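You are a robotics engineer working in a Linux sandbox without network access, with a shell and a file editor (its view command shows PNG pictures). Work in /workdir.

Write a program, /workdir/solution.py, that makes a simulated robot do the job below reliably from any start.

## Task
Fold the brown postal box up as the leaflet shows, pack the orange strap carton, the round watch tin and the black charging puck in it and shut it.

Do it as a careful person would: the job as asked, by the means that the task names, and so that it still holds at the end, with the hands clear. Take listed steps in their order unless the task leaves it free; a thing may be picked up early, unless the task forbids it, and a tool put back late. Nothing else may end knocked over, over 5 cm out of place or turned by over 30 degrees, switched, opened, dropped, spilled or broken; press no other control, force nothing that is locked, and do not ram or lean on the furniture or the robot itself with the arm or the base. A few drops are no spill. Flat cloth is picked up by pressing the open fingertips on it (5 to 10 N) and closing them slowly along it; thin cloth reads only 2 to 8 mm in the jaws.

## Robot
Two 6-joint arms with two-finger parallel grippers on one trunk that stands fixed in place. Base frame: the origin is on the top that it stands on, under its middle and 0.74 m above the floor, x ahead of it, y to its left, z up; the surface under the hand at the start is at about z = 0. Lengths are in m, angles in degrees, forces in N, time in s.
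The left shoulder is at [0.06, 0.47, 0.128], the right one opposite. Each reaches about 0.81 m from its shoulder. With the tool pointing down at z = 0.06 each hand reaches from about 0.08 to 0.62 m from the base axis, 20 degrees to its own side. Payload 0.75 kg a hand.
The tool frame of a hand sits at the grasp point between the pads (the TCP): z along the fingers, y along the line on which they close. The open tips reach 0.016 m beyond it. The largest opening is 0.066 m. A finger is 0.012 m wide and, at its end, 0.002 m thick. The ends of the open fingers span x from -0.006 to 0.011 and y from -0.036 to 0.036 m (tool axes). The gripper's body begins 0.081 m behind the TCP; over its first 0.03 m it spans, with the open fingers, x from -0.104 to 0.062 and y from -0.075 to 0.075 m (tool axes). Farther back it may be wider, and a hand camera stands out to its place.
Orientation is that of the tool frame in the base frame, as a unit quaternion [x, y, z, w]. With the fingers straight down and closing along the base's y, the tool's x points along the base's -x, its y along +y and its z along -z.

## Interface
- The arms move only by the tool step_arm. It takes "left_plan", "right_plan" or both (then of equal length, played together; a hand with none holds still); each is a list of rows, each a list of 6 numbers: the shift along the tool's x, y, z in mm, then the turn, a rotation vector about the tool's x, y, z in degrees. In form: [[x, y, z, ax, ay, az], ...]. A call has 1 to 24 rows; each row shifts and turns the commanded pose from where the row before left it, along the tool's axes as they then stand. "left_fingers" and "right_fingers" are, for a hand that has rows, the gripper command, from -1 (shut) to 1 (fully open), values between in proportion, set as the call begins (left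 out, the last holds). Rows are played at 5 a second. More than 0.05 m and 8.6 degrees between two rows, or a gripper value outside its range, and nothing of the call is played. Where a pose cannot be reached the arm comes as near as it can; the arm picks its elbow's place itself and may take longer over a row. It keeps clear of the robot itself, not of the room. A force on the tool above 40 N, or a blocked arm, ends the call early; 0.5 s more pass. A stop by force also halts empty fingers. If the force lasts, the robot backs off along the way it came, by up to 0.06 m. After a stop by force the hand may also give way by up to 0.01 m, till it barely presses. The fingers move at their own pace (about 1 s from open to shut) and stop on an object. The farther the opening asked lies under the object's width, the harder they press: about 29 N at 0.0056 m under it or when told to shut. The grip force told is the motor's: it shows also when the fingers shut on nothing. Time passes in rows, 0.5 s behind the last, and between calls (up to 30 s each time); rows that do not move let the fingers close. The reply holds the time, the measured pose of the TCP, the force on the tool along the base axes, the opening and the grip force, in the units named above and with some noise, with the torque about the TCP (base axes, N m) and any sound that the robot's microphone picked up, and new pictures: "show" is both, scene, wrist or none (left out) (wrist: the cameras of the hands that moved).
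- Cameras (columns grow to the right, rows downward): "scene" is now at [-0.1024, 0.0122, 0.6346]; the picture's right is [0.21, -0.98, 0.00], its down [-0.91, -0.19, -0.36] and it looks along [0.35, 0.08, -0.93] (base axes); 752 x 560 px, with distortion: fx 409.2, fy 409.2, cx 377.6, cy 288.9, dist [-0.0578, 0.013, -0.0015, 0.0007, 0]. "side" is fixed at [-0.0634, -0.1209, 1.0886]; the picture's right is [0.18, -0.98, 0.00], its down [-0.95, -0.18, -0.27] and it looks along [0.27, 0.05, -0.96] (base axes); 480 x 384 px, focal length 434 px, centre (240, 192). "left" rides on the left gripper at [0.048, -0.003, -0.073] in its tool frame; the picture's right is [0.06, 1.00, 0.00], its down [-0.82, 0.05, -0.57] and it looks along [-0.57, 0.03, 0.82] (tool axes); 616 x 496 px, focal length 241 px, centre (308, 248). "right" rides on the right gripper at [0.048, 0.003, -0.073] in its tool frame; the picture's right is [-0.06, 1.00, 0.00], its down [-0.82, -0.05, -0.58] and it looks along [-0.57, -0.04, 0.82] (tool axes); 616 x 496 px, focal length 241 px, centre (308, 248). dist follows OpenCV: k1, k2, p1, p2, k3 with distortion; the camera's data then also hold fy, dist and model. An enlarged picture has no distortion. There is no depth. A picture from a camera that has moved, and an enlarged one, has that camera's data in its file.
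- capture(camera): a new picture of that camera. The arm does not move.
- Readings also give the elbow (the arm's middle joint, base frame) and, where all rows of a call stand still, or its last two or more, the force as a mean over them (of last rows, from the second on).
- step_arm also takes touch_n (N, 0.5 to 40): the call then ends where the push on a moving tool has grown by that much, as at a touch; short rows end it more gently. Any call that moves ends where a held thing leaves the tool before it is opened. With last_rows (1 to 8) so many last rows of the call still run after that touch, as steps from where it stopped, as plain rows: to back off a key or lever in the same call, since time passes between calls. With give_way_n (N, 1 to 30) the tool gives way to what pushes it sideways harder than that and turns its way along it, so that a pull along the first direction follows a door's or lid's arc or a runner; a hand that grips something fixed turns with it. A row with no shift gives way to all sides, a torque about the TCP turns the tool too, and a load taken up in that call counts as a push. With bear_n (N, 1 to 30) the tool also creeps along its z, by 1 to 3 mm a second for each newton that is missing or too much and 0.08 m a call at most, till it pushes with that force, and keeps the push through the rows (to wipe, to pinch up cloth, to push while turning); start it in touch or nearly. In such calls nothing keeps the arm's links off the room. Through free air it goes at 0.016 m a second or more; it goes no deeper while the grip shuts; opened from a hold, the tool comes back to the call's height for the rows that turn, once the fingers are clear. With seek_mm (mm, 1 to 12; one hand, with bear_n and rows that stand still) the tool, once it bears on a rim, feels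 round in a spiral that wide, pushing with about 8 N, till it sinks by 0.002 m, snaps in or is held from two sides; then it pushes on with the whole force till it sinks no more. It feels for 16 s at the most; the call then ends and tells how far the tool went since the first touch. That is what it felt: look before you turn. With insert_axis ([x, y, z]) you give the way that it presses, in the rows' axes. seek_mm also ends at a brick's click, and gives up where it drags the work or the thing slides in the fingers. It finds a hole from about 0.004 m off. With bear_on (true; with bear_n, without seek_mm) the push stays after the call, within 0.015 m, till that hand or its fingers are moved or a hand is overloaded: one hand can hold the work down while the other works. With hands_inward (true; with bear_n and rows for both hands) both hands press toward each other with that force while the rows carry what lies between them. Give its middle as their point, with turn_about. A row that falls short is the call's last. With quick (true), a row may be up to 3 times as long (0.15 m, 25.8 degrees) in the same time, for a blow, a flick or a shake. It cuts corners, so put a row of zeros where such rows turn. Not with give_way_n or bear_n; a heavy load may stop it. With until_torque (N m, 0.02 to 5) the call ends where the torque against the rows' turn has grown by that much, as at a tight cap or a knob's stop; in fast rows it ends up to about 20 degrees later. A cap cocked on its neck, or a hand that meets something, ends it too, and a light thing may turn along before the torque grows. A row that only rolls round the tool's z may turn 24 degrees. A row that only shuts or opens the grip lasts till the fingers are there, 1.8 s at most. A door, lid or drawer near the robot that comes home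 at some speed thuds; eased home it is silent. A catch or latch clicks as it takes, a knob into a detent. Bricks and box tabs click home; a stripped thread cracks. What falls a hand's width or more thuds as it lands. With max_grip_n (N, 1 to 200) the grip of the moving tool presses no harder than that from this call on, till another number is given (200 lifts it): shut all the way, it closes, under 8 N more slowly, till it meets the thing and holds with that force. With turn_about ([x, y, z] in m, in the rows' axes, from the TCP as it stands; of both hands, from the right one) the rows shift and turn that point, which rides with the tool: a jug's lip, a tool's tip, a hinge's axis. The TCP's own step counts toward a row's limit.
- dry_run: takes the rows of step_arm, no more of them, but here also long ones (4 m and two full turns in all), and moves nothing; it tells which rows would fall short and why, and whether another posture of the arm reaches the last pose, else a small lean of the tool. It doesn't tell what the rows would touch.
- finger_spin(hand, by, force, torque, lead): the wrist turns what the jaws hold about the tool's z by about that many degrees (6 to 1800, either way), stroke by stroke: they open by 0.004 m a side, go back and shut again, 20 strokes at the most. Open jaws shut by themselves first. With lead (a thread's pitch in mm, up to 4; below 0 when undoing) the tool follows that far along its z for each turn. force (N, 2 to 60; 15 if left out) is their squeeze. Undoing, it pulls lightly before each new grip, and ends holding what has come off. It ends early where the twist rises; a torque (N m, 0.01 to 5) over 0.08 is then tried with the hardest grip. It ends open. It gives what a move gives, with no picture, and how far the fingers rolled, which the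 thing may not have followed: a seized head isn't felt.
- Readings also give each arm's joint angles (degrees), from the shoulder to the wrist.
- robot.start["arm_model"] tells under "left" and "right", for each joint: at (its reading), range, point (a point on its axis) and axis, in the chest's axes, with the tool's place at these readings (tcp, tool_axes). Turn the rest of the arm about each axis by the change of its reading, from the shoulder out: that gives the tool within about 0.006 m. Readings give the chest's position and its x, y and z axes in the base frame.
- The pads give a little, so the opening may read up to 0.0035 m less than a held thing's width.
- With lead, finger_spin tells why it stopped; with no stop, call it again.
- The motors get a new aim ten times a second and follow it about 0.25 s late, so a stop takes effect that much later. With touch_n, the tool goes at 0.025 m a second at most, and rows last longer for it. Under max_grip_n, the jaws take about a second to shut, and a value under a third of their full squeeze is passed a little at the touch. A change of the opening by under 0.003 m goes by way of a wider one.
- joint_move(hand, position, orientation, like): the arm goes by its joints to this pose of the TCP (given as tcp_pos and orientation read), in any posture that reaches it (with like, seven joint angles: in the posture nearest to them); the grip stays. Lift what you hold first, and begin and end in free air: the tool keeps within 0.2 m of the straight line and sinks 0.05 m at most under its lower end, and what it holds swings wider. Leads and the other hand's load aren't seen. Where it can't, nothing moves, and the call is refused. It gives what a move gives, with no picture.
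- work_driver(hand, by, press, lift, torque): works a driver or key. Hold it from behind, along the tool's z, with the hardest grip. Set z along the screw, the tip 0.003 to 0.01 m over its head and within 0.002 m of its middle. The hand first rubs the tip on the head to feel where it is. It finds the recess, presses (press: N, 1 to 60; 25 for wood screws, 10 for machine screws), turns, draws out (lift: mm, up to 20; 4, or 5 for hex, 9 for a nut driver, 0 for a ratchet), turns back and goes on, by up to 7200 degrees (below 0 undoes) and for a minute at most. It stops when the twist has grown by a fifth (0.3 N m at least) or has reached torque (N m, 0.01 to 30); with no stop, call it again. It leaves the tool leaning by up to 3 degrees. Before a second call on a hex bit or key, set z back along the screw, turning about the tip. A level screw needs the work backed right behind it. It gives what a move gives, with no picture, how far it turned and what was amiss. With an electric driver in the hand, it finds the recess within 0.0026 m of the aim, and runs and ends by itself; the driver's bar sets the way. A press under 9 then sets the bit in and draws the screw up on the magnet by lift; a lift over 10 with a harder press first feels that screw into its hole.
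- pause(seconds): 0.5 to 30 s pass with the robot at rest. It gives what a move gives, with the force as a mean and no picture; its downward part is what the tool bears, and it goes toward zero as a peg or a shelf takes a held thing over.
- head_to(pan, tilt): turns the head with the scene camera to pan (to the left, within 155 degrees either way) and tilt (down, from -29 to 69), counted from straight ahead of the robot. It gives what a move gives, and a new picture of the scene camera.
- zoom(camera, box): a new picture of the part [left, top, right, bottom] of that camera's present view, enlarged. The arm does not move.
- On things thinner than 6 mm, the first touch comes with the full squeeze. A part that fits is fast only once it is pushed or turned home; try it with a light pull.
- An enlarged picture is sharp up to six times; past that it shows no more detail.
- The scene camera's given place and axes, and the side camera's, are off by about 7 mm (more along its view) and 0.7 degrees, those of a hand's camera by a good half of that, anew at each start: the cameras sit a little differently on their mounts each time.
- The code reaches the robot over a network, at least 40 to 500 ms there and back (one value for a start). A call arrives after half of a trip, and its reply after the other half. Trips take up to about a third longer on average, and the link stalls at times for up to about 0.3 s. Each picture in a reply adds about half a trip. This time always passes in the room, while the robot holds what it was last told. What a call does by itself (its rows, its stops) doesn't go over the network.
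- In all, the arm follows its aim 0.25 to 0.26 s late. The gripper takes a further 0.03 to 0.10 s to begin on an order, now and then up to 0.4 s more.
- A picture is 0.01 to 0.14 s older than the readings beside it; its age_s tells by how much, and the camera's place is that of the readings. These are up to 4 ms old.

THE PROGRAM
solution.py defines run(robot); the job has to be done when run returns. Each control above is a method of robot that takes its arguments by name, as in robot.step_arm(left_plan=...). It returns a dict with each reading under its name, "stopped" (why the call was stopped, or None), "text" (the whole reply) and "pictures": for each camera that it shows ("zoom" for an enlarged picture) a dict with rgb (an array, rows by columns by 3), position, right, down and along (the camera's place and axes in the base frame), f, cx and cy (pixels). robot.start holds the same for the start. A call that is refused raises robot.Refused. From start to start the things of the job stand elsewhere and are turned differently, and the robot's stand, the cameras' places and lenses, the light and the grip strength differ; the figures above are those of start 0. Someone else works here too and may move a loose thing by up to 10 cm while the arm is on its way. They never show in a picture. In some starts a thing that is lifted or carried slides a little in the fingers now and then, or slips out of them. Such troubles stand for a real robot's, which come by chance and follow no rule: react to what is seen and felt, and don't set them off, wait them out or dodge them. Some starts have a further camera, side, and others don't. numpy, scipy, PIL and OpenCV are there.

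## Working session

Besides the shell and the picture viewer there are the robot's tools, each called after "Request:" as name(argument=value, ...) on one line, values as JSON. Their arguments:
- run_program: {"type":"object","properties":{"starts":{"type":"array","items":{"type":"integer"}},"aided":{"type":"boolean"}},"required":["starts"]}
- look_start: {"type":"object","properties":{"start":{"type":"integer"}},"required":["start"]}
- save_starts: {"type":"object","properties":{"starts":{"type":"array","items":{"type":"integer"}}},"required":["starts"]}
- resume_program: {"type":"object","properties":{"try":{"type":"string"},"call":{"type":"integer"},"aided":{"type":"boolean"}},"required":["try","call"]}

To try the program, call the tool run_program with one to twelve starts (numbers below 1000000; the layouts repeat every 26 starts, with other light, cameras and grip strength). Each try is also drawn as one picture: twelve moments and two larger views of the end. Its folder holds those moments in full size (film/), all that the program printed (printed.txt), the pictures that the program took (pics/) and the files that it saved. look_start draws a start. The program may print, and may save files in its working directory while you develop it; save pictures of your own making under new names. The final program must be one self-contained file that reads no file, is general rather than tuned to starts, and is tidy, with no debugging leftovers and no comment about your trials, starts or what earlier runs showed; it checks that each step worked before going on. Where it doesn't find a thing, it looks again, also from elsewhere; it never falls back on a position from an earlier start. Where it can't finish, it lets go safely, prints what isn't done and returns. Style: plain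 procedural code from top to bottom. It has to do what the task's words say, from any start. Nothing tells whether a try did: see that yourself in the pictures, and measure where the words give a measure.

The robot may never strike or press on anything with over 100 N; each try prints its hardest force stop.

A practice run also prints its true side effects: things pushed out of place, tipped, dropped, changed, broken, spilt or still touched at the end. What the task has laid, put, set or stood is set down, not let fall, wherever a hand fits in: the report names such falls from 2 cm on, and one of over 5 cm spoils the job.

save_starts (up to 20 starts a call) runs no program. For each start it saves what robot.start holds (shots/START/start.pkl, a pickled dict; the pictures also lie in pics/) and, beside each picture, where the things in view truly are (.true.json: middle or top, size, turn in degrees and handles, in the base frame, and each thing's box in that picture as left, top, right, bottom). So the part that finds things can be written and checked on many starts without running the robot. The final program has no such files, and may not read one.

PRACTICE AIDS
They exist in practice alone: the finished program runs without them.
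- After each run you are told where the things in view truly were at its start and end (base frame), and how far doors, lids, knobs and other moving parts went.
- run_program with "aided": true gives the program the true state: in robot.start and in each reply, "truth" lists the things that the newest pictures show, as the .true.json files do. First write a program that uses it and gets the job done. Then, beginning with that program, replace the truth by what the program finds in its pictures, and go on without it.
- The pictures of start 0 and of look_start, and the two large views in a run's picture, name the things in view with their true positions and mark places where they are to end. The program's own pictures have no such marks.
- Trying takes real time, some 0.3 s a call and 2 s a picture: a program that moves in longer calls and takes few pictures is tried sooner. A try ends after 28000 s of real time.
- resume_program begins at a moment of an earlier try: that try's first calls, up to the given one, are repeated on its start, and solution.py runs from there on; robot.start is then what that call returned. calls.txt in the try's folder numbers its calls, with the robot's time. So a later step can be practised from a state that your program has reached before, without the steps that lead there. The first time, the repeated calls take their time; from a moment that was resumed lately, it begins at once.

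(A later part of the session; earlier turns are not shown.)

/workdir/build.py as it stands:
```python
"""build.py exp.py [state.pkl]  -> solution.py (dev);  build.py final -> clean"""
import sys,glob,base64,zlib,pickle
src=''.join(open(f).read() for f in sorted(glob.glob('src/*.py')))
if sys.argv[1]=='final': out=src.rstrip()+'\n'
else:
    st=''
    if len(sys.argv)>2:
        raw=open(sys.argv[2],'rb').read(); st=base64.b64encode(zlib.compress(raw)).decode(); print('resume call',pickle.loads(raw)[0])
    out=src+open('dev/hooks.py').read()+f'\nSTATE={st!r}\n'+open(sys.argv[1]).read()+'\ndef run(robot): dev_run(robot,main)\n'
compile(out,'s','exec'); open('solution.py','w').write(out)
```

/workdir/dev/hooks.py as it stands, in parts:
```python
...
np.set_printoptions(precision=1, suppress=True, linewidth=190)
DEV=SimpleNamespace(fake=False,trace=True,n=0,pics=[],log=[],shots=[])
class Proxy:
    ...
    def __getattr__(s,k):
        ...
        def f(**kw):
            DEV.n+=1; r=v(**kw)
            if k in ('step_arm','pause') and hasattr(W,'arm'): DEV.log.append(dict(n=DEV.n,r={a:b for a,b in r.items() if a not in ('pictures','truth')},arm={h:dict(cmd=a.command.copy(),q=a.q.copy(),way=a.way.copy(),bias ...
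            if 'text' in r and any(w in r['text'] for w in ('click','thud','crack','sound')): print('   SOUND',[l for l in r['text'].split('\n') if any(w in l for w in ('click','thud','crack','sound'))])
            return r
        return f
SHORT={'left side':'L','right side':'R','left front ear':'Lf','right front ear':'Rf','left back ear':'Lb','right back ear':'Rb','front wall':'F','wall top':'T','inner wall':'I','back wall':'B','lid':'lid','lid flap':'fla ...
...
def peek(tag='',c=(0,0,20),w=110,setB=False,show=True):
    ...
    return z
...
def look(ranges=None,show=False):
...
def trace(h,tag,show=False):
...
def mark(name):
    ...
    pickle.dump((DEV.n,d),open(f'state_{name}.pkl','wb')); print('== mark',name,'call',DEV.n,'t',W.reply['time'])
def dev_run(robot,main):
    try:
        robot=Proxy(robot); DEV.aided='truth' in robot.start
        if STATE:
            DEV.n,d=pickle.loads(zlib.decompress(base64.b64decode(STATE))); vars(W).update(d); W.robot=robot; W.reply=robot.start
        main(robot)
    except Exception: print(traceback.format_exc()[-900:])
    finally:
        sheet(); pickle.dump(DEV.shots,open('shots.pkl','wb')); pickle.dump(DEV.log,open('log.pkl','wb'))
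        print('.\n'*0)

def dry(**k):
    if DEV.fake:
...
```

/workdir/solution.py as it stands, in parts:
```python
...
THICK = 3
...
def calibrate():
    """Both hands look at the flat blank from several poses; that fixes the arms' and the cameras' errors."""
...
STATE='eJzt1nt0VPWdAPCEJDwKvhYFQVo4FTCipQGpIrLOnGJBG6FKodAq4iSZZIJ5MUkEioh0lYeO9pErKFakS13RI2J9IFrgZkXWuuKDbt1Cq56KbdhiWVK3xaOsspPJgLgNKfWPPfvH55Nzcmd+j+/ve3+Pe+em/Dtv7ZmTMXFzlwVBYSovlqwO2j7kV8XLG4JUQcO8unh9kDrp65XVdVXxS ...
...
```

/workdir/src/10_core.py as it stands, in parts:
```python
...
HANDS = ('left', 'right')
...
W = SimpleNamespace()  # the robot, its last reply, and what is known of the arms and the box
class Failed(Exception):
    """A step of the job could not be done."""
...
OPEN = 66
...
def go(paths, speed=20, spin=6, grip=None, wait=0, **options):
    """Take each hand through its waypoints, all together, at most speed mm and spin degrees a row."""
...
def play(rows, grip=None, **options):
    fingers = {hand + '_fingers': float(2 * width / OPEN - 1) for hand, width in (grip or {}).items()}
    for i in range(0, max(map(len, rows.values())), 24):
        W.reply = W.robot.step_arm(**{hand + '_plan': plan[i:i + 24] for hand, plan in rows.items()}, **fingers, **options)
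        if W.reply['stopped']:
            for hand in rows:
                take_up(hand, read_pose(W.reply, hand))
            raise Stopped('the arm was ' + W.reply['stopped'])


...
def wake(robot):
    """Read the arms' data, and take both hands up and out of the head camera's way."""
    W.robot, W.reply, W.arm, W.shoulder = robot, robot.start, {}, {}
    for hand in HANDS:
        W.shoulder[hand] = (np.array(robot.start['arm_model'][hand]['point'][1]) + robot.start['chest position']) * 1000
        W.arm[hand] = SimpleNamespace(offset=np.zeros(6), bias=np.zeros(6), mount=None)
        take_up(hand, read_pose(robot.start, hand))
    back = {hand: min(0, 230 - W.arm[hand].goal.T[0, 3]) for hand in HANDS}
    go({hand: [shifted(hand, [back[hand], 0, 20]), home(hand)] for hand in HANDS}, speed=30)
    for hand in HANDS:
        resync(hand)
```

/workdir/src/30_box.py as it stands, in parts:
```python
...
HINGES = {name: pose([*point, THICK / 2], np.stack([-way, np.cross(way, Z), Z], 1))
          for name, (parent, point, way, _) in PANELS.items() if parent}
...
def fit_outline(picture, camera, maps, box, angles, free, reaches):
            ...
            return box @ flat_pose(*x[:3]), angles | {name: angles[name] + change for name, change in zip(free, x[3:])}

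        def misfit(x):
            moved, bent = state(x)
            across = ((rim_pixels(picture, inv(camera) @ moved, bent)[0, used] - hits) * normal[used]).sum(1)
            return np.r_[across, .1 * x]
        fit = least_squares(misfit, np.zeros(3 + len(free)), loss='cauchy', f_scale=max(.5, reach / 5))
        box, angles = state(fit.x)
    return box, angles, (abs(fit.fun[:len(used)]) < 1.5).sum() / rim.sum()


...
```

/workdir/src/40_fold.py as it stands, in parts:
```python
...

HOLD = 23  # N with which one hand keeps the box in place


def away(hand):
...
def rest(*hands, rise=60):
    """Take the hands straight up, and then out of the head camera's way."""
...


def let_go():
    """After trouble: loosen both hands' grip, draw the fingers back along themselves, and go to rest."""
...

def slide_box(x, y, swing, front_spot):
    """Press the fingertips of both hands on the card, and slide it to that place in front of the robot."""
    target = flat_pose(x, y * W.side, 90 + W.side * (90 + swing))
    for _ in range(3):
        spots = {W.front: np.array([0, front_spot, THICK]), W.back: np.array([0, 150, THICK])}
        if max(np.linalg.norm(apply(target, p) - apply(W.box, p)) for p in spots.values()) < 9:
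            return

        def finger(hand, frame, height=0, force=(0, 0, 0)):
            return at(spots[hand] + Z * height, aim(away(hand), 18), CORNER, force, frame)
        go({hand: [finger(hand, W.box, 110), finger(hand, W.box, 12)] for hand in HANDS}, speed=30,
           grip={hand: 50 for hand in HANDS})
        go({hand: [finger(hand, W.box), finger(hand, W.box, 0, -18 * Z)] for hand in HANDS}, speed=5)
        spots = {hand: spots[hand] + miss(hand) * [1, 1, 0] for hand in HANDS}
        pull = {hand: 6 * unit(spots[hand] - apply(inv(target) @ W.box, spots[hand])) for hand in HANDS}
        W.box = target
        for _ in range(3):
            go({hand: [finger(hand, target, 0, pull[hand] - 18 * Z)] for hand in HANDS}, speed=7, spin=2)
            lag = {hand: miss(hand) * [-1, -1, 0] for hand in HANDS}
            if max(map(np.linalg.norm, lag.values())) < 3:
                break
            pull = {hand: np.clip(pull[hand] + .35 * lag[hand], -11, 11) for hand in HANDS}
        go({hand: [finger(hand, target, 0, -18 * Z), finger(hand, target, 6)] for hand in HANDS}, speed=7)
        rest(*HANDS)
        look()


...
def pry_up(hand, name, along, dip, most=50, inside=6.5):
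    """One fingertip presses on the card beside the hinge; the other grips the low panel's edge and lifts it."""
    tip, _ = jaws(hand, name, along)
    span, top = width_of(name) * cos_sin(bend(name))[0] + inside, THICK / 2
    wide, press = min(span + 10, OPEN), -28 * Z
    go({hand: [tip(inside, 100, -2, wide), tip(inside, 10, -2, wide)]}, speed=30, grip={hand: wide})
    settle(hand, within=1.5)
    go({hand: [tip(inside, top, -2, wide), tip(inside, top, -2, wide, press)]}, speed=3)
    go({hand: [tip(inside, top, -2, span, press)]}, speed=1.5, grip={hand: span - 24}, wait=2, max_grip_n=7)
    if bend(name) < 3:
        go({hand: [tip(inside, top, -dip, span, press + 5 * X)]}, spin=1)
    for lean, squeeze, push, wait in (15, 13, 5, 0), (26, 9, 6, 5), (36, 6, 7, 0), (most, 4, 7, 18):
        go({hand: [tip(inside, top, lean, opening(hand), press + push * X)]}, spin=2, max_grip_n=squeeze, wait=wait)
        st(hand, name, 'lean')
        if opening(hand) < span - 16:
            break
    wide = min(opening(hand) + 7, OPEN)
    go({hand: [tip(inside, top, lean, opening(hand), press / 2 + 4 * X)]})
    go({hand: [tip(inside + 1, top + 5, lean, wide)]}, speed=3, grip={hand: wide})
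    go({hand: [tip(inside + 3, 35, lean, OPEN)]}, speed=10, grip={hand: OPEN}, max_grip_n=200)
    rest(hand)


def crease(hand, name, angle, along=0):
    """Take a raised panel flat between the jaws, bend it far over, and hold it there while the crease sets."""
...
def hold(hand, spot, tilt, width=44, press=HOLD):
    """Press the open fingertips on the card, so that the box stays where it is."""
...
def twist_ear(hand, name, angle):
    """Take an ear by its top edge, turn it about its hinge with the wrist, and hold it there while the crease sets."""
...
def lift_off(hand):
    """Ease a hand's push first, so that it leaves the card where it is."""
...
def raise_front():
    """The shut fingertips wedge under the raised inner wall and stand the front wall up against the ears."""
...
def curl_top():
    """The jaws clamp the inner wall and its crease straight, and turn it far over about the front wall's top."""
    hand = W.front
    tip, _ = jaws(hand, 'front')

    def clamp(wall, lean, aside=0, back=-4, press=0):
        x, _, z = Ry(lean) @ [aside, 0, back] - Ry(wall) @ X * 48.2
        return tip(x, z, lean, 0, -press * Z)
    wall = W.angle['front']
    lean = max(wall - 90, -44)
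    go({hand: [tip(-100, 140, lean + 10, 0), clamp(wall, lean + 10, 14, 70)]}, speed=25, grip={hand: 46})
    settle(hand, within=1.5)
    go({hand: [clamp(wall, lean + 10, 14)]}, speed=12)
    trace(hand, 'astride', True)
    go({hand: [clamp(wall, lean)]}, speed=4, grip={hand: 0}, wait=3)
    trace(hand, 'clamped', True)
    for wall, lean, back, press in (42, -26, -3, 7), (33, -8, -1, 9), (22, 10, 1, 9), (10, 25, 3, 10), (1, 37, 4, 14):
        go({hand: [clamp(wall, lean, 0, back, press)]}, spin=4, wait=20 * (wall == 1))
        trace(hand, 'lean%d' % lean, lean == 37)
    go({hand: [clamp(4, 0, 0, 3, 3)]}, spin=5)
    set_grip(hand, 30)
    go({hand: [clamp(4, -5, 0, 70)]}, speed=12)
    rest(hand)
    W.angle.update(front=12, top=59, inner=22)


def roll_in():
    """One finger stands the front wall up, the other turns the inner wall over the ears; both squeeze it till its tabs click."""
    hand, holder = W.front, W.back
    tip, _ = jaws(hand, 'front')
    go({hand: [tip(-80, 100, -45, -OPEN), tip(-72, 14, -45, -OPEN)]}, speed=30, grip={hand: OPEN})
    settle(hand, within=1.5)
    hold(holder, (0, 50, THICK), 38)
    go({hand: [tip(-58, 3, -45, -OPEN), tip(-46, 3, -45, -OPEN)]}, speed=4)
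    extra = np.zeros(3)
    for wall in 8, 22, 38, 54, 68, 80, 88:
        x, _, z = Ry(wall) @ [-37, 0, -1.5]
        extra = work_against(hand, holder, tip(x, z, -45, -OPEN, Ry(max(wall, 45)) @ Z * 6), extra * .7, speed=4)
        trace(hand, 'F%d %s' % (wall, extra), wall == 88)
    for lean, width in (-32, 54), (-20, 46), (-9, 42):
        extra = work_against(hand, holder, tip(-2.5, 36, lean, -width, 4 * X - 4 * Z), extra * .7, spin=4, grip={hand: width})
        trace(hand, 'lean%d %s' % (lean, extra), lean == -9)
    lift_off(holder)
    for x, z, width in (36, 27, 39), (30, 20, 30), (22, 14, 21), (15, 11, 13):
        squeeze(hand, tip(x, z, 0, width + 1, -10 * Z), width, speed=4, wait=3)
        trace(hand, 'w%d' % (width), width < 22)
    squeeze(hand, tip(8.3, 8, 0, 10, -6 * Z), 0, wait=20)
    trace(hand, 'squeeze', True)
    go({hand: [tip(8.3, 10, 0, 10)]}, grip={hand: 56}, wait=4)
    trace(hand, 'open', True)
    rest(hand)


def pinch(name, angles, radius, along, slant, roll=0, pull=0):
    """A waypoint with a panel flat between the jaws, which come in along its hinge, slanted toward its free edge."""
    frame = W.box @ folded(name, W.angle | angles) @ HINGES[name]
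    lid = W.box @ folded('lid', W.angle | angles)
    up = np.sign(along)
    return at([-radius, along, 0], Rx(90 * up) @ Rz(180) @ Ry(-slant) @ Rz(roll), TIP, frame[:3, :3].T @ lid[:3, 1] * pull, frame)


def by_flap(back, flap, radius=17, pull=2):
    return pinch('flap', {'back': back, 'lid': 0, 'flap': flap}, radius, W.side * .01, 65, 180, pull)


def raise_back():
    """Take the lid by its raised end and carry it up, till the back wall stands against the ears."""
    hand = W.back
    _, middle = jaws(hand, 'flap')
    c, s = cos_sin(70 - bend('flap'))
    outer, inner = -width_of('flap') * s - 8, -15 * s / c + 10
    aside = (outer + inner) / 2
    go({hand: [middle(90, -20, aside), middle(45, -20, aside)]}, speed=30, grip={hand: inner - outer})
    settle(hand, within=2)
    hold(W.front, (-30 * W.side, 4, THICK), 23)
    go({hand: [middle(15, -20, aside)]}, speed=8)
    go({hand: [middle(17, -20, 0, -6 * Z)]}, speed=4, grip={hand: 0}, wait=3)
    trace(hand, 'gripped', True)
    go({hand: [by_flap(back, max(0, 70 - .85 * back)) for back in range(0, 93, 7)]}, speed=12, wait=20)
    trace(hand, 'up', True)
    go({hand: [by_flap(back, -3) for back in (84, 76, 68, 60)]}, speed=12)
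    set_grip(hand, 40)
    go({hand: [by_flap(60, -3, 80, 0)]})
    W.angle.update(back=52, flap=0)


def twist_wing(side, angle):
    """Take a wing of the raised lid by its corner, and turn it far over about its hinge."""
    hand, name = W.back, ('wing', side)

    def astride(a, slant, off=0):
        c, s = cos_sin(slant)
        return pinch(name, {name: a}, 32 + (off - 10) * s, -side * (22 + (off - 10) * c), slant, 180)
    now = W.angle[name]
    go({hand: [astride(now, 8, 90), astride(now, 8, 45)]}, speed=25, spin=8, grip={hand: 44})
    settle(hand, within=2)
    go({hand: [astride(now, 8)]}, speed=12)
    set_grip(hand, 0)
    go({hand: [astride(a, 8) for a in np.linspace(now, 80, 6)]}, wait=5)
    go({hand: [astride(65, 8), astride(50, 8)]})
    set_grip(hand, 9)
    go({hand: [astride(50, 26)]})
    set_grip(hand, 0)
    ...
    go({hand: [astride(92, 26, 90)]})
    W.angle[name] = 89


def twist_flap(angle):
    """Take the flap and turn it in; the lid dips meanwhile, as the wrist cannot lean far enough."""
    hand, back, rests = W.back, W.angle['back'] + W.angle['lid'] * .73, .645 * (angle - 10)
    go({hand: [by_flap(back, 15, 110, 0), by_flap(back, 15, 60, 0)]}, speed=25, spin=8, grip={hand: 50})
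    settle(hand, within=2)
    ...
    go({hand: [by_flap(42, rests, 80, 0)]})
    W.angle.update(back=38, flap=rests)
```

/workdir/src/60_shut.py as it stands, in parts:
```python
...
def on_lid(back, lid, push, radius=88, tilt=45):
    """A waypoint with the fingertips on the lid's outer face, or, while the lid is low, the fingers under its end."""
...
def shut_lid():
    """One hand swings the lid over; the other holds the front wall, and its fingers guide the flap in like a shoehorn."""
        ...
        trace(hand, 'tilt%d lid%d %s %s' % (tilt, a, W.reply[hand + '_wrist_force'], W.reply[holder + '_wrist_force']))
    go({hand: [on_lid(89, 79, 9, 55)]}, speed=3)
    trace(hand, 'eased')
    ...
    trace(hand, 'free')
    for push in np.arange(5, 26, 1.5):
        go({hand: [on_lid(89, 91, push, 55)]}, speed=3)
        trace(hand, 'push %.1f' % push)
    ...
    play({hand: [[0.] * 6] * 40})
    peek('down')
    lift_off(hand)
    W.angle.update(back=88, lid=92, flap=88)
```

```bash
cd /workdir; python3 - <<'E'
import pickle,glob,sys
for f in sorted(glob.glob('/workdir/src/*.py')): exec(compile(open(f).read(),f,'exec'))
L=pickle.load(open('runs/043_start0/log.pkl','rb'))
for e in L:
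    if 'click' in e['r']['text']: print({k:v for k,v in e['r'].items() if not k.startswith(('left','right','chest','text'))}); break
E
cat > src/70_run.py <<'E'


# ---------------------------------------------------------------- the job, step by step

def bring(name, least, ranges, step, tries=3):
    """Repeat a step, which is told the attempt's number, until the head camera shows the panel at that angle."""
    for attempt in range(tries):
        if W.angle[name] >= least:
            return
        try:
            step(attempt)
        except Stopped as trouble:
            print('Letting go to try again:', trouble)
            let_go()
        look(ranges)
    if W.angle[name] < least:
        raise Failed(f'the panel {name} stays at {W.angle[name]:.0f} degrees')


def prepare():
    calibrate()
    W.side = 1 if W.box[1, 1] < 0 else -1
    W.front, W.back = HANDS[::W.side]
    W.angle = {name: 0 for name in HINGES}


def fold_sides():
    """The far wall first, with the blank close to the robot; then the near one, with the blank clear of the post."""
    for side, x, swing, along in (-W.side, 135, 0, 0), (W.side, 188, -3, -32 * W.side):
        name = 'side', side

        def step(attempt):
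            slide_box(x, -82, swing, -145, 16 if attempt else 9)
            if W.angle[name] < 20:
                pry_up(W.back, name, along, DIPS[attempt % 4])
            else:
                crease(W.back, name, 138, along)
        bring(name, 76, {name: (0, 95)}, step, 8)


def fold_ears(end, hand, holder, spot, tilt):
    names = [(end + ' ear', side) for side in (-W.side, W.side)]

    def step(_):
        hold(holder, spot, tilt)
        for name in names:
            if W.angle[name] < 76:
                twist_ear(hand, name, 148)
        rest(hand)
        lift_off(holder)
    for name in names:
        bring(name, 76, {name: (0, 98) for name in names}, step)


def fold_front_ears():
    fold_ears('front', W.front, W.back, (0, 130, THICK), 25)


def fold_front_wall():
    def lift_edge(attempt):
        slide_box(185, -86, -2, -20, 20)
        pry_up(W.back, 'inner', 0, DIPS[attempt % 4], most=42, inside=4.5)
    bring('inner', 29, {'inner': (0, 70)}, lift_edge, 6)
    bring('front', 30, {'front': (0, 70)}, lambda _: raise_front())


def fold_inner_wall():
    bring('top', 45, {'front': (0, 60), 'top': (0, 85)}, lambda _: curl_top())
    bring('front', 80, {'front': (0, 92)}, lambda _: roll_in(), 2)
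    seat_tabs()


def fold_back_ears():
    fold_ears('back', W.back, W.front, (0, -68, 52), 42)


def fold_back_wall():
    def lift_edge(attempt):
        slide_box(158, 12, 0, -20, 16 if attempt else 9)
        pry_up(W.back, 'flap', 0, DIPS[attempt % 4])
    bring('flap', 20, {'flap': (0, 70)}, lift_edge, 5)
    bring('back', 25, {'back': (0, 60), 'lid': (-5, 25), 'flap': (-5, 40)}, lambda _: raise_back())


def fold_wings_and_flap():
    names = [('wing', side) for side in (-W.side, W.side)]
    for name in names:
        def step(_):
            hold(W.front, (-30 * W.side, 4, THICK), 23)
            twist_wing(name[1], 153)
            rest(W.back)
            lift_off(W.front)
        bring(name, 83, {name: (0, 95), 'back': (20, 50), 'flap': (-25, 20)}, step)
    bring('flap', 55, {'back': (10, 55), 'lid': (-5, 20), 'flap': (-10, 85)}, lambda _: twist_flap(120))


def shut_box():
    bring('lid', 80, {'back': (20, 90), 'lid': (0, 93)}, lambda _: shut_lid())


STEPS = [('find the flat box', prepare), ('fold up the side walls', fold_sides), ('turn in the front ears', fold_front_ears),
         ('raise the front wall', fold_front_wall), ('roll in the inner wall', fold_inner_wall),
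         ('turn in the back ears', fold_back_ears), ('raise the back wall', fold_back_wall),
         ("fold the lid's wings and flap", fold_wings_and_flap), ('pack the goods', pack_goods), ('shut the lid', shut_box)]


def run(robot):
    done = 0
    try:
        wake(robot)
        for _, step in STEPS:
            step()
            done += 1
        print('The box is folded, packed and shut.')
    except (Failed, robot.Refused) as trouble:
        print(f'Stopped, as {trouble}. Not done:', ', '.join(what for what, _ in STEPS[done:]))
        let_go()
E
python3 - <<'E'
s=open('src/40_fold.py').read()
s=s.replace('''HOLD = 23  # N with which one hand keeps the box in place
''','''HOLD = 23                   # N with which one hand keeps the box in place
DIPS = 4.5, 5.3, 4.8, 4     # how far the prying fingertip dips toward the table, attempt by attempt
''')
s=s.replace('def slide_box(x, y, swing, front_spot):','def slide_box(x, y, swing, front_spot, within):').replace("for p in spots.values()) < 9:","for p in spots.values()) < within:")
s=s.replace('''    rest(hand)
    W.angle['front'] = 43
''','''    rest(hand)
''')
s=s.replace('''    W.angle.update(front=12, top=59, inner=22)
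''','''    W.angle['inner'] = 22
''')
s=s.replace('''    trace(hand, 'open', True)
    rest(hand)
''','''    trace(hand, 'open', True)
    rest(hand)
    W.angle.update({(name, side): 89 for name in ('side', 'front ear') for side in (-1, 1)}, top=80, inner=100)


def seat_tabs():
    """Press down on the double wall until both its tabs are heard to click into the floor."""
    for y, press in (-70, 30), (-68, 33), (-71.5, 33):
        if W.clicks < 2:
            hold(W.front, (0, y, 52), 3, OPEN, press)
            go({W.front: [W.arm[W.front].goal]}, wait=8)
            lift_off(W.front)
            look()
    if W.clicks < 2:
        raise Failed("the inner wall's tabs did not click")
    W.angle.update(front=89.5, top=90, inner=90)
''')
s=s.replace('''    W.angle.update(back=52, flap=0)
''','''    rest(hand)
    lift_off(W.front)
''')
s=s.replace('''    W.angle[name] = 89
''','')
s=s.replace('''    go({hand: [by_flap(back, 15, 110, 0), by_flap''','''    hold(W.front, (-30 * W.side, 4, THICK), 23)
    go({hand: [by_flap(back, 15, 110, 0), by_flap''')
s=s.replace('''    W.angle.update(back=38, flap=rests)
''','''    rest(hand)
    lift_off(W.front)
''')
open('src/40_fold.py','w').write(s)
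s=open('src/10_core.py').read()
s=s.replace('''        if W.reply['stopped']:
''','''        W.clicks += W.reply['text'].count('click')
        if W.reply['stopped']:
''')
s=s.replace("W.robot, W.reply, W.arm, W.shoulder = robot, robot.start, {}, {}","W.robot, W.reply, W.arm, W.shoulder, W.clicks = robot, robot.start, {}, {}, 0")
open('src/10_core.py','w').write(s)
s=open('src/30_box.py').read()
s=s.replace("(abs(fit.fun[:len(used)]) < 1.5).sum() / rim.sum()","(abs(fit.fun[:len(used)]) < 1.6 * picture['f'] / T[2, 3]).sum() / rim.sum()")
open('src/30_box.py','w').write(s)
s=open('src/60_shut.py').read()
s=s.replace('''    go({hand: [on_lid(89, 79, 9, 55)]}, speed=3)''','''    go({hand: [on_lid(89, 78, 7, 55)]}, speed=3)''')
s=s.replace('''    for push in np.arange(5, 26, 1.5):
        go({hand: [on_lid(89, 91, push, 55)]}, speed=3)''','''    for push in range(20):
        go({hand: [on_lid(89, 90, push, 55)]}, speed=2)''')
s=s.replace('''    W.angle.update(back=88, lid=92, flap=88)
''','')
s=s.replace("    peek('down')\n","")
open('src/60_shut.py','w').write(s)
s=open('dev/hooks.py').read()
s=s.replace("vars(W).update(d); W.robot=robot;","W.clicks=0; vars(W).update(d); W.robot=robot;")
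s=s.replace("trace=True,n=0","trace=False,n=0")
s+='''
def steps(robot,a=0,b=99):
    DEV.aided=getattr(DEV,'aided',False) or bool(STATE)
    if a==0: wake(robot)
    for i,(what,f) in enumerate(STEPS):
        if a<=i<b: f(); mark('%d'%(i+1))
'''
open('dev/hooks.py','w').write(s)
E
cat > exp.py <<'E'
def main(robot): steps(robot)
E
python3 build.py exp.py; grep -n "^def run" solution.py
```

```text
{'stopped': None, 'time': 552.6, 'head pan, tilt': [0.0, 68.0], 'heard': 'click, click'}
1416:def run(robot):
1563:def run(robot): dev_run(robot,main)
```

```bash
cd /workdir; python3 - <<'E'
s=open('src/10_core.py').read()
s=s.replace("W.clicks += W.reply['text'].count('click')","W.clicks += (W.reply.get('heard') or '').count('click')")
open('src/10_core.py','w').write(s)
s=open('dev/hooks.py').read()
s=s.replace('''def dev_run(robot,main):
    try:''','''def dev_run(robot,main):
    import sys
    out=sys.stdout; sys.stdout=open('log.txt','w',buffering=1)
    try:''')
s=s.replace('''    except Exception: print(traceback.format_exc()[-900:])
''','''    except Exception as e:
        print('EXC',repr(e)[:250],' < '.join('%s:%d'%(f.name,f.lineno) for f in traceback.extract_tb(e.__traceback__)[:1:-1]))
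        try: peek('end',w=170)
        except Exception: pass
''')
s=s.replace('''        print('.\\n'*0)
''','''        sys.stdout.close(); sys.stdout=out; print(open('log.txt').read().strip().split('\\n')[-1][:300])
''')
s=s.replace('''            if 'text' in r and any(w in r['text'] for w in ('click','thud','crack','sound')): print('   SOUND',[l for l in r['text'].split('\\n') if any(w in l for w in ('click','thud','crack','sound'))])
''','''            if r.get('heard'): print('   HEARD',r['heard'],'call',DEV.n)
            if r.get('stopped'): print('   STOP call',DEV.n,'t',r['time'],r['stopped'][:90],' < '.join('%s:%d'%(f.name,f.lineno) for f in traceback.extract_stack()[-4:-7:-1]))
''')
s+='''
def _logged(f):
    def g(*a,**k):
        if not DEV.fake: print('>',f.__name__,*[x for x in a if not isinstance(x,(np.ndarray,dict))],'call',DEV.n)
        return f(*a,**k)
    return g
for _n in 'pry_up crease twist_ear raise_front curl_top roll_in seat_tabs raise_back twist_wing twist_flap shut_lid pack let_go'.split(): globals()[_n]=_logged(globals()[_n])
'''
open('dev/hooks.py','w').write(s)
E
python3 build.py exp.py
```

```text
(no output)
```

Request:
run_program(starts=[0,6,1,2,3,16], aided=true)

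```text
start 0: the program ran to its end; ended at 547 s after 345 calls; force stops 0; side effects: none; picture: runs/052_start0/film.png
truly, at the start (base frame, m): brown postal box middle [0.195, -0.045, 0.002], turned 164.0 degrees; orange strap carton middle [0.11, 0.253, 0.013], turned 111.0 degrees; brown postal box inside top [0.195, -0.047, 0.003], turned 164.0 degrees; round watch tin middle [0.038, 0.229, 0.014], turned 108.0 degrees; black charging puck middle [0.179, 0.275, 0.013], turned 108.0 degrees; brown postal box left lid wing middle [0.239, -0.254, 0.002], turned to 0.0 degrees (shut 90.0, open 0.0); goods tray middle [0.11, 0.253, 0.006], turned 108.0 degrees; brown postal box lid flap middle [0.12, -0.307, 0.002], turned to 0.0 degrees (shut 90.0, open 0.0); brown postal box left back ear middle [0.275, -0.167, 0.002], turned to 0.0 degrees (shut 90.0, open 0.0); brown postal box inner wall middle [0.236, 0.099, 0.002], turned to 0.0 degrees (shut 90.0, open 0.0); brown postal box lid middle [0.144, -0.224, 0.002], turned to 0.0 degrees (shut 90.0, open 0.0); brown postal box wall top middle [0.229, 0.073, 0.002], turned to -0.0 degrees (shut 90.0, open 0.0); brown postal box front wall middle [0.221, 0.047, 0.002], turned to -0.0 degrees (shut 90.0, open 0.0); brown postal box left front ear middle [0.328, 0.018, 0.002], turned to -0.0 degrees (shut 90.0, open 0.0); brown postal box right front ear middle [0.116, 0.079, 0.002], turned to -0.0 degrees (shut 90.0, open 0.0); postal box leaflet middle [0.464, -0.016, 0.133], turned -83.0 degrees
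truly, at the end (base frame, m): brown postal box middle [0.192, -0.096, 0.002], turned 178.0 degrees; orange strap carton middle [0.11, 0.253, 0.013], turned 111.0 degrees; brown postal box inside top [0.192, -0.098, 0.003], turned 178.0 degrees; round watch tin middle [0.038, 0.229, 0.014], turned 108.0 degrees; black charging puck middle [0.179, 0.275, 0.013], turned 108.0 degrees; brown postal box lid flap middle [0.182, -0.368, 0.002], turned to 0.4 degrees (shut 90.0, open 0.0); brown postal box left lid wing middle [0.285, -0.289, 0.002], turned to 0.3 degrees (shut 90.0, open 0.0); brown postal box lid middle [0.185, -0.282, 0.002], turned to 0.0 degrees (shut 90.0, open 0.0); brown postal box left back ear middle [0.279, -0.194, 0.025], turned to -0.8 degrees (shut 90.0, open 0.0); brown postal box right lid wing middle [0.085, -0.282, 0.002], turned to 0.3 degrees (shut 90.0, open 0.0); goods tray middle [0.11, 0.253, 0.006], turned 108.0 degrees; brown postal box back wall middle [0.188, -0.192, 0.002], turned to -0.1 degrees (shut 90.0, open 0.0); brown postal box right back ear middle [0.093, -0.188, 0.024], turned to -1.0 degrees (shut 90.0, open 0.0); brown postal box left side middle [0.282, -0.099, 0.025], turned to 80.9 degrees (shut 90.0, open 0.0); brown postal box right side middle [0.097, -0.093, 0.024], turned to 68.6 degrees (shut 90.0, open 0.0); brown postal box inner wall middle [0.197, 0.054, 0.002], turned to 0.1 degrees (shut 90.0, open 0.0)
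truly, parts that move: brown postal box left lid wing turns from 90 (shut) to 0 (open) degrees: 0 at the start, 0 to 0.3 on the way, 0.3 at the end; brown postal box lid flap turns from 90 (shut) to 0 (open) degrees: 0 at the start, 0 to 0.5 on the way, 0.4 at the end; brown postal box left back ear turns from 90 (shut) to 0 (open) degrees: 0 at the start, -6.6 to 0.1 on the way, -0.8 at the end; brown postal box inner wall turns from 90 (shut) to 0 (open) degrees: 0 at the start, 0 to 0.4 on the way, 0.1 at the end; brown postal box lid turns from 90 (shut) to 0 (open) degrees: 0 at the start, -0.3 to 3.1 on the way, 0 at the end; brown postal box wall top turns from 90 (shut) to 0 (open) degrees: -0 at the start, -0.3 to -0 on the way, -0.1 at the end; brown postal box front wall turns from 90 (shut) to 0 (open) degrees: -0 at the start, -0 to 1 on the way, 0.4 at the end; brown postal box left front ear turns from 90 (shut) to 0 (open) degrees: -0 at the start, -6.4 to 143.4 on the way, 83.2 at the end
   # end dbox 0,0,0 L=81 R=69 Rb=-1

start 6: the program ran to its end; ended at 458 s after 261 calls; force stops 0; side effects: none; picture: runs/052_start6/film.png
truly, at the start (base frame, m): brown postal box middle [0.168, 0.054, 0.002], turned 2.0 degrees; orange strap carton middle [0.158, -0.253, 0.013], turned -116.0 degrees; brown postal box inside top [0.168, 0.056, 0.003], turned 2.0 degrees; round watch tin middle [0.224, -0.29, 0.014], turned -119.0 degrees; black charging puck middle [0.095, -0.218, 0.013], turned -119.0 degrees; brown postal box right lid wing middle [0.26, 0.247, 0.002], turned to 0.0 degrees (shut 90.0, open 0.0); goods tray middle [0.158, -0.253, 0.006], turned -119.0 degrees; brown postal box lid flap middle [0.157,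 0.326, 0.002], turned to 0.0 degrees (shut 90.0, open 0.0); brown postal box lid middle [0.16, 0.24, 0.002], turned to 0.0 degrees (shut 90.0, open 0.0); brown postal box right back ear middle [0.274, 0.154, 0.002], turned to 0.0 degrees (shut 90.0, open 0.0)
truly, at the end (base frame, m): brown postal box middle [0.194, 0.084, 0.002], turned 2.0 degrees; orange strap carton middle [0.158, -0.253, 0.013], turned -116.0 degrees; brown postal box inside top [0.193, 0.086, 0.003], turned 2.0 degrees; round watch tin middle [0.224, -0.29, 0.014], turned -119.0 degrees; black charging puck middle [0.095, -0.218, 0.013], turned -119.0 degrees; brown postal box lid flap middle [0.185, 0.356, 0.002], turned to 0.5 degrees (shut 90.0, open 0.0); brown postal box right lid wing middle [0.288, 0.276, 0.002], turned to 0.5 degrees (shut 90.0, open 0.0); brown postal box lid middle [0.188, 0.27, 0.002], turned to 0.0 degrees (shut 90.0, open 0.0); goods tray middle [0.158, -0.253, 0.006], turned -119.0 degrees; brown postal box left lid wing middle [0.088, 0.27, 0.002], turned to 0.3 degrees (shut 90.0, open 0.0); brown postal box right back ear middle [0.281, 0.182, 0.025], turned to -0.9 degrees (shut 90.0, open 0.0); brown postal box back wall middle [0.191, 0.18, 0.002], turned to -0.0 degrees (shut 90.0, open 0.0); brown postal box left back ear middle [0.095, 0.176, 0.024], turned to -1.0 degrees (shut 90.0, open 0.0); brown postal box right side middle [0.284, 0.087, 0.025], turned to 80.9 degrees (shut 90.0, open 0.0); brown postal box left side middle [0.098, 0.081, 0.024], turned to 68.7 degrees (shut 90.0, open 0.0); brown postal box inner wall middle [0.198, -0.066, 0.002], turned to 0.2 degrees (shut 90.0, open 0.0)
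truly, parts that move: brown postal box right lid wing turns from 90 (shut) to 0 (open) degrees: 0 at the start, 0 to 0.6 on the way, 0.5 at the end; brown postal box lid flap turns from 90 (shut) to 0 (open) degrees: 0 at the start, 0 to 0.7 on the way, 0.5 at the end; brown postal box lid turns from 90 (shut) to 0 (open) degrees: 0 at the start, -0.2 to 1.7 on the way, 0 at the end; brown postal box right back ear turns from 90 (shut) to 0 (open) degrees: 0 at the start, -6.2 to 0.1 on the way, -0.9 at the end; brown postal box left lid wing turns from 90 (shut) to 0 (open) degrees: 0 at the start, 0 to 0.3 on the way, 0.3 at the end; brown postal box back wall turns from 90 (shut) to 0 (open) degrees: -0 at the start, -2 to 0.3 on the way, -0 at the end; brown postal box left back ear turns from 90 (shut) to 0 (open) degrees: 0 at the start, -4.8 to 0.2 on the way, -1 at the end; brown postal box inner wall turns from 90 (shut) to 0 (open) degrees: 0 at the start, 0 to 0.3 on the way, 0.2 at the end
   # end dbox 1,0,0 L=69 R=81 Lb=-1

start 1: the program ran to its end; ended at 777 s after 391 calls; force stops 1, the hardest at 40 N; side effects: none; picture: runs/052_start1/film.png
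truly, at the start (base frame, m): brown postal box middle [0.219, -0.103, 0.002], turned -178.0 degrees; orange strap carton middle [0.136, 0.248, 0.013], turned -176.0 degrees; brown postal box inside top [0.219, -0.105, 0.003], turned -178.0 degrees; round watch tin middle [0.137, 0.172, 0.014], turned -179.0 degrees; black charging puck middle [0.134, 0.32, 0.013], turned -179.0 degrees; brown postal box left front ear middle [0.326, -0.002, 0.002], turned to -0.0 degrees (shut 90.0, open 0.0); postal box leaflet middle [0.465, 0.042, 0.133], turned -90.0 degrees; brown postal box front wall middle [0.215, -0.008, 0.002], turned to -0.0 degrees (shut 90.0, open 0.0); brown postal box wall top middle [0.214, 0.02, 0.002], turned to -0.0 degrees (shut 90.0, open 0.0); brown postal box inner wall middle [0.213, 0.047, 0.002], turned to 0.0 degrees (shut 90.0, open 0.0); brown postal box left side middle [0.33, -0.099, 0.002], turned to 0.0 degrees (shut 90.0, open 0.0); brown postal box right front ear middle [0.105, -0.01, 0.002], turned to -0.0 degrees (shut 90.0, open 0.0); brown postal box left back ear middle [0.333, -0.194, 0.002], turned to 0.0 degrees (shut 90.0, open 0.0); brown postal box back wall middle [0.223, -0.199, 0.002], turned to -0.0 degrees (shut 90.0, open 0.0); brown postal box right side middle [0.108, -0.108, 0.002], turned to 0.0 degrees (shut 90.0, open 0.0); brown postal box right back ear middle [0.112, -0.203, 0.002], turned to 0.0 degrees (shut 90.0, open 0.0)
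truly, at the end (base frame, m): brown postal box middle [0.208, -0.086, 0.002], turned 177.0 degrees; orange strap carton middle [0.136, 0.248, 0.013], turned -176.0 degrees; brown postal box inside top [0.208, -0.087, 0.003], turned 177.0 degrees; round watch tin middle [0.137, 0.172, 0.014], turned -179.0 degrees; black charging puck middle [0.134, 0.32, 0.013], turned -179.0 degrees; brown postal box lid flap middle [0.193, -0.358, 0.002], turned to 0.5 degrees (shut 90.0, open 0.0); brown postal box left lid wing middle [0.298, -0.28, 0.002], turned to 0.4 degrees (shut 90.0, open 0.0); brown postal box lid middle [0.198, -0.272, 0.002], turned to 0.0 degrees (shut 90.0, open 0.0); goods tray middle [0.136, 0.248, 0.006], turned -179.0 degrees; brown postal box right lid wing middle [0.098, -0.269, 0.002], turned to 0.4 degrees (shut 90.0, open 0.0); brown postal box left back ear middle [0.294, -0.186, 0.025], turned to -0.8 degrees (shut 90.0, open 0.0); brown postal box back wall middle [0.203, -0.181, 0.002], turned to -0.0 degrees (shut 90.0, open 0.0); brown postal box right back ear middle [0.107, -0.176, 0.024], turned to -1.0 degrees (shut 90.0, open 0.0); brown postal box left side middle [0.298, -0.09, 0.025], turned to 80.0 degrees (shut 90.0, open 0.0); brown postal box right side middle [0.113, -0.081, 0.024], turned to 68.9 degrees (shut 90.0, open 0.0); brown postal box inner wall middle [0.216, 0.064, 0.002], turned to 0.0 degrees (shut 90.0, open 0.0)
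truly, parts that move: brown postal box left front ear turns from 90 (shut) to 0 (open) degrees: -0 at the start, -3.8 to 145.1 on the way, 84.7 at the end; brown postal box front wall turns from 90 (shut) to 0 (open) degrees: -0 at the start, -0 to 1.1 on the way, 0.4 at the end; brown postal box wall top turns from 90 (shut) to 0 (open) degrees: -0 at the start, -0.3 to -0 on the way, -0 at the end; brown postal box inner wall turns from 90 (shut) to 0 (open) degrees: 0 at the start, 0 to 0.4 on the way, 0 at the end; brown postal box left side turns from 90 (shut) to 0 (open) degrees: 0 at the start, 0 to 137.3 on the way, 80 at the end; brown postal box right front ear turns from 90 (shut) to 0 (open) degrees: -0 at the start, -4.9 to 156.7 on the way, 93.5 at the end; brown postal box left back ear turns from 90 (shut) to 0 (open) degrees: 0 at the start, -4 to 0.1 on the way, -0.8 at the end; brown postal box back wall turns from 90 (shut) to 0 (open) degrees: -0 at the start, -3.7 to 0.4 on the way, -0 at the end
   # end dbox -0,0,0 L=80 R=69 Rb=-1

start 2: the program ran to its end; ended at 475 s after 283 calls; force stops 0; side effects: none; picture: runs/052_start2/film.png
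truly, at the start (base frame, m): brown postal box middle [0.17, 0.017, 0.002], turned -178.0 degrees; orange strap carton middle [0.225, 0.329, 0.013], turned 174.0 degrees; brown postal box inside top [0.17, 0.015, 0.003], turned -178.0 degrees; round watch tin middle [0.214, 0.254, 0.014], turned 171.0 degrees; black charging puck middle [0.235, 0.4, 0.013], turned 171.0 degrees; goods tray middle [0.225, 0.329, 0.006], turned 171.0 degrees; brown postal box inner wall middle [0.164, 0.167, 0.002], turned to 0.0 degrees (shut 90.0, open 0.0); brown postal box left front ear middle [0.276, 0.119, 0.002], turned to -0.0 degrees (shut 90.0, open 0.0); brown postal box lid flap middle [0.181, -0.255, 0.002], turned to 0.0 degrees (shut 90.0, open 0.0); brown postal box wall top middle [0.165, 0.14, 0.002], turned to -0.0 degrees (shut 90.0, open 0.0); brown postal box left lid wing middle [0.278, -0.168, 0.002], turned to 0.0 degrees (shut 90.0, open 0.0); brown postal box front wall middle [0.166, 0.113, 0.002], turned to -0.0 degrees (shut 90.0, open 0.0); brown postal box lid middle [0.177, -0.169, 0.002], turned to 0.0 degrees (shut 90.0, open 0.0); postal box leaflet middle [0.415, -0.057, 0.133], turned -84.0 degrees; brown postal box left side middle [0.28, 0.022, 0.002], turned to 0.0 degrees (shut 90.0, open 0.0); brown postal box right front ear middle [0.055, 0.11, 0.002], turned to -0.0 degrees (shut 90.0, open 0.0)
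truly, at the end (base frame, m): brown postal box middle [0.205, -0.09, 0.002], turned 177.0 degrees; orange strap carton middle [0.225, 0.329, 0.013], turned 174.0 degrees; brown postal box inside top [0.204, -0.092, 0.003], turned 177.0 degrees; round watch tin middle [0.214, 0.254, 0.014], turned 171.0 degrees; black charging puck middle [0.235, 0.4, 0.013], turned 171.0 degrees; goods tray middle [0.225, 0.329, 0.006], turned 171.0 degrees; brown postal box lid flap middle [0.19, -0.362, 0.002], turned to 0.4 degrees (shut 90.0, open 0.0); brown postal box left lid wing middle [0.294, -0.284, 0.002], turned to 0.3 degrees (shut 90.0, open 0.0); brown postal box lid middle [0.194, -0.276, 0.002], turned to 0.0 degrees (shut 90.0, open 0.0); brown postal box left back ear middle [0.29, -0.19, 0.025], turned to -0.9 degrees (shut 90.0, open 0.0); brown postal box right lid wing middle [0.094, -0.273, 0.002], turned to 0.3 degrees (shut 90.0, open 0.0); brown postal box back wall middle [0.199, -0.186, 0.002], turned to -0.0 degrees (shut 90.0, open 0.0); brown postal box right back ear middle [0.104, -0.18, 0.024], turned to -1.0 degrees (shut 90.0, open 0.0); brown postal box left side middle [0.295, -0.095, 0.025], turned to 80.8 degrees (shut 90.0, open 0.0); brown postal box right side middle [0.109, -0.085, 0.024], turned to 68.9 degrees (shut 90.0, open 0.0); brown postal box inner wall middle [0.213, 0.06, 0.002], turned to 0.1 degrees (shut 90.0, open 0.0)
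truly, parts that move: brown postal box inner wall turns from 90 (shut) to 0 (open) degrees: 0 at the start, 0 to 0.6 on the way, 0.1 at the end; brown postal box left front ear turns from 90 (shut) to 0 (open) degrees: -0 at the start, -6 to 143.9 on the way, 83.6 at the end; brown postal box lid flap turns from 90 (shut) to 0 (open) degrees: 0 at the start, 0 to 0.6 on the way, 0.4 at the end; brown postal box wall top turns from 90 (shut) to 0 (open) degrees: -0 at the start, -0.4 to -0 on the way, -0.1 at the end; brown postal box left lid wing turns from 90 (shut) to 0 (open) degrees: 0 at the start, 0 to 0.3 on the way, 0.3 at the end; brown postal box front wall turns from 90 (shut) to 0 (open) degrees: -0 at the start, -0.1 to 0.9 on the way, 0.4 at the end; brown postal box lid turns from 90 (shut) to 0 (open) degrees: 0 at the start, -0.3 to 2.6 on the way, 0 at the end; brown postal box left side turns from 90 (shut) to 0 (open) degrees: 0 at the start, 0 to 138.8 on the way, 80.8 at the end
   # end dbox -0,0,0 L=81 R=69 Rb=-1

start 3: the program ran to its end; ended at 419 s after 258 calls; force stops 0; side effects: none; picture: runs/052_start3/film.png
truly, at the start (base frame, m): brown postal box middle [0.176, -0.099, 0.002], turned -176.0 degrees; orange strap carton middle [0.183, 0.29, 0.013], turned -73.0 degrees; brown postal box inside top [0.176, -0.101, 0.003], turned -176.0 degrees; round watch tin middle [0.257, 0.308, 0.014], turned -76.0 degrees; black charging puck middle [0.113, 0.273, 0.013], turned -76.0 degrees; brown postal box left lid wing middle [0.289, -0.28, 0.002], turned to 0.0 degrees (shut 90.0, open 0.0); brown postal box lid flap middle [0.196, -0.37, 0.002], turned to 0.0 degrees (shut 90.0, open 0.0); brown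 postal box lid middle [0.189, -0.285, 0.002], turned to 0.0 degrees (shut 90.0, open 0.0); goods tray middle [0.183, 0.29, 0.006], turned -76.0 degrees; brown postal box left back ear middle [0.293, -0.186, 0.002], turned to 0.0 degrees (shut 90.0, open 0.0); postal box leaflet middle [0.416, -0.119, 0.133], turned -92.0 degrees; brown postal box back wall middle [0.183, -0.194, 0.002], turned to -0.0 degrees (shut 90.0, open 0.0); brown postal box right lid wing middle [0.09, -0.295, 0.002], turned to 0.0 degrees (shut 90.0, open 0.0); brown postal box left side middle [0.286, -0.091, 0.002], turned to 0.0 degrees (shut 90.0, open 0.0)
truly, at the end (base frame, m): brown postal box middle [0.186, -0.088, 0.002], turned 177.0 degrees; orange strap carton middle [0.183, 0.29, 0.013], turned -73.0 degrees; brown postal box inside top [0.186, -0.09, 0.003], turned 177.0 degrees; round watch tin middle [0.257, 0.308, 0.014], turned -76.0 degrees; black charging puck middle [0.113, 0.273, 0.013], turned -76.0 degrees; brown postal box lid flap middle [0.171, -0.36, 0.002], turned to 0.5 degrees (shut 90.0, open 0.0); goods tray middle [0.183, 0.29, 0.006], turned -76.0 degrees; brown postal box left lid wing middle [0.276, -0.283, 0.002], turned to 0.4 degrees (shut 90.0, open 0.0); brown postal box lid middle [0.176, -0.274, 0.002], turned to 0.0 degrees (shut 90.0, open 0.0); brown postal box left back ear middle [0.271, -0.188, 0.025], turned to -0.9 degrees (shut 90.0, open 0.0); brown postal box right lid wing middle [0.076, -0.272, 0.002], turned to 0.3 degrees (shut 90.0, open 0.0); brown postal box back wall middle [0.181, -0.184, 0.002], turned to -0.3 degrees (shut 90.0, open 0.0); brown postal box right back ear middle [0.09, -0.179, 0.025], turned to -1.1 degrees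 (shut 90.0, open 0.0); postal box leaflet middle [0.416, -0.119, 0.133], turned -92.0 degrees; brown postal box left side middle [0.276, -0.093, 0.026], turned to 80.3 degrees (shut 90.0, open 0.0); brown postal box right side middle [0.096, -0.084, 0.026], turned to 81.2 degrees (shut 90.0, open 0.0)
truly, parts that move: brown postal box left lid wing turns from 90 (shut) to 0 (open) degrees: 0 at the start, 0 to 0.4 on the way, 0.4 at the end; brown postal box lid flap turns from 90 (shut) to 0 (open) degrees: 0 at the start, 0 to 0.6 on the way, 0.5 at the end; brown postal box lid turns from 90 (shut) to 0 (open) degrees: 0 at the start, -0.2 to 0.1 on the way, 0 at the end; brown postal box left back ear turns from 90 (shut) to 0 (open) degrees: 0 at the start, -6.7 to 0.1 on the way, -0.9 at the end; brown postal box back wall turns from 90 (shut) to 0 (open) degrees: -0 at the start, -0.4 to 0.3 on the way, -0.3 at the end; brown postal box right lid wing turns from 90 (shut) to 0 (open) degrees: 0 at the start, 0 to 0.3 on the way, 0.3 at the end; brown postal box left side turns from 90 (shut) to 0 (open) degrees: 0 at the start, 0 to 139.3 on the way, 80.3 at the end; brown postal box right back ear turns from 90 (shut) to 0 (open) degrees: 0 at the start, -5.7 to 0.2 on the way, -1.1 at the end
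   # end dbox -0,-0,-0 L=80 R=81 Rb=-1

start 16: the program ran to its end; ended at 686 s after 407 calls; force stops 0; side effects: none; picture: runs/052_start16/film.png
truly, at the start (base frame, m): brown postal box middle [0.211, -0.019, 0.002], turned 165.0 degrees; orange strap carton middle [0.063, 0.259, 0.013], turned 11.0 degrees; brown postal box inside top [0.211, -0.021, 0.003], turned 165.0 degrees; round watch tin middle [0.052, 0.334, 0.014], turned 8.0 degrees; black charging puck middle [0.074, 0.188, 0.013], turned 8.0 degrees; brown postal box left front ear middle [0.343, 0.047, 0.002], turned to -0.0 degrees (shut 90.0, open 0.0); brown postal box left side middle [0.318, -0.048, 0.002], turned to 0.0 degrees (shut 90.0, open 0.0); postal box leaflet middle [0.471, -0.005, 0.133], turned -100.0 degrees; brown postal box front wall middle [0.236, 0.074, 0.002], turned to -0.0 degrees (shut 90.0, open 0.0); brown postal box wall top middle [0.243, 0.1, 0.002], turned to -0.0 degrees (shut 90.0, open 0.0); brown postal box inner wall middle [0.25, 0.126, 0.002], turned to 0.0 degrees (shut 90.0, open 0.0); brown postal box left back ear middle [0.293, -0.139, 0.002], turned to 0.0 degrees (shut 90.0, open 0.0); brown postal box back wall middle [0.186, -0.111, 0.002], turned to -0.0 degrees (shut 90.0, open 0.0); brown postal box right front ear middle [0.13, 0.104, 0.002], turned to -0.0 degrees (shut 90.0, open 0.0); brown postal box right side middle [0.104, 0.01, 0.002], turned to 0.0 degrees (shut 90.0, open 0.0); brown postal box right back ear middle [0.08, -0.082, 0.002], turned to 0.0 degrees (shut 90.0, open 0.0)
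truly, at the end (base frame, m): brown postal box middle [0.193, -0.074, 0.002], turned 179.0 degrees; orange strap carton middle [0.041, 0.259, 0.013], turned 3.0 degrees; brown postal box inside top [0.193, -0.075, 0.003], turned 179.0 degrees; round watch tin middle [0.042, 0.335, 0.014], turned -1.0 degrees; black charging puck middle [0.041, 0.187, 0.013], turned 0.0 degrees; brown postal box lid flap middle [0.186, -0.346, 0.002], turned to 0.4 degrees (shut 90.0, open 0.0); brown postal box lid middle [0.188, -0.26, 0.002], turned to 0.1 degrees (shut 90.0, open 0.0); brown postal box left lid wing middle [0.288, -0.265, 0.002], turned to 0.6 degrees (shut 90.0, open 0.0); brown postal box right lid wing middle [0.088, -0.26, 0.002], turned to 0.4 degrees (shut 90.0, open 0.0); brown postal box left back ear middle [0.281, -0.171, 0.025], turned to -0.8 degrees (shut 90.0, open 0.0); brown postal box back wall middle [0.191, -0.169, 0.002], turned to -0.1 degrees (shut 90.0, open 0.0); goods tray middle [0.041, 0.259, 0.006], turned -1.0 degrees; brown postal box right back ear middle [0.095, -0.166, 0.024], turned to -0.9 degrees (shut 90.0, open 0.0); brown postal box left side middle [0.283, -0.076, 0.025], turned to 81.2 degrees (shut 90.0, open 0.0); brown postal box inner wall middle [0.197, 0.076, 0.002], turned to 0.1 degrees (shut 90.0, open 0.0); brown postal box right side middle [0.098, -0.071, 0.024], turned to 68.5 degrees (shut 90.0, open 0.0)
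truly, parts that move: brown postal box left front ear turns from 90 (shut) to 0 (open) degrees: -0 at the start, -6.6 to 147.3 on the way, 85.3 at the end; brown postal box left side turns from 90 (shut) to 0 (open) degrees: 0 at the start, 0 to 139.1 on the way, 81.2 at the end; brown postal box front wall turns from 90 (shut) to 0 (open) degrees: -0 at the start, -0.2 to 0.5 on the way, 0.2 at the end; brown postal box wall top turns from 90 (shut) to 0 (open) degrees: -0 at the start, -0.5 to -0 on the way, -0.1 at the end; brown postal box inner wall turns from 90 (shut) to 0 (open) degrees: 0 at the start, 0 to 0.7 on the way, 0.1 at the end; brown postal box left back ear turns from 90 (shut) to 0 (open) degrees: 0 at the start, -6.7 to 0.1 on the way, -0.8 at the end; brown postal box back wall turns from 90 (shut) to 0 (open) degrees: -0 at the start, -4.7 to 0.5 on the way, -0.1 at the end; brown postal box right front ear turns from 90 (shut) to 0 (open) degrees: -0 at the start, -4.6 to 154.2 on the way, 91.7 at the end
   # end dbox 0,0,1 L=81 R=68
```

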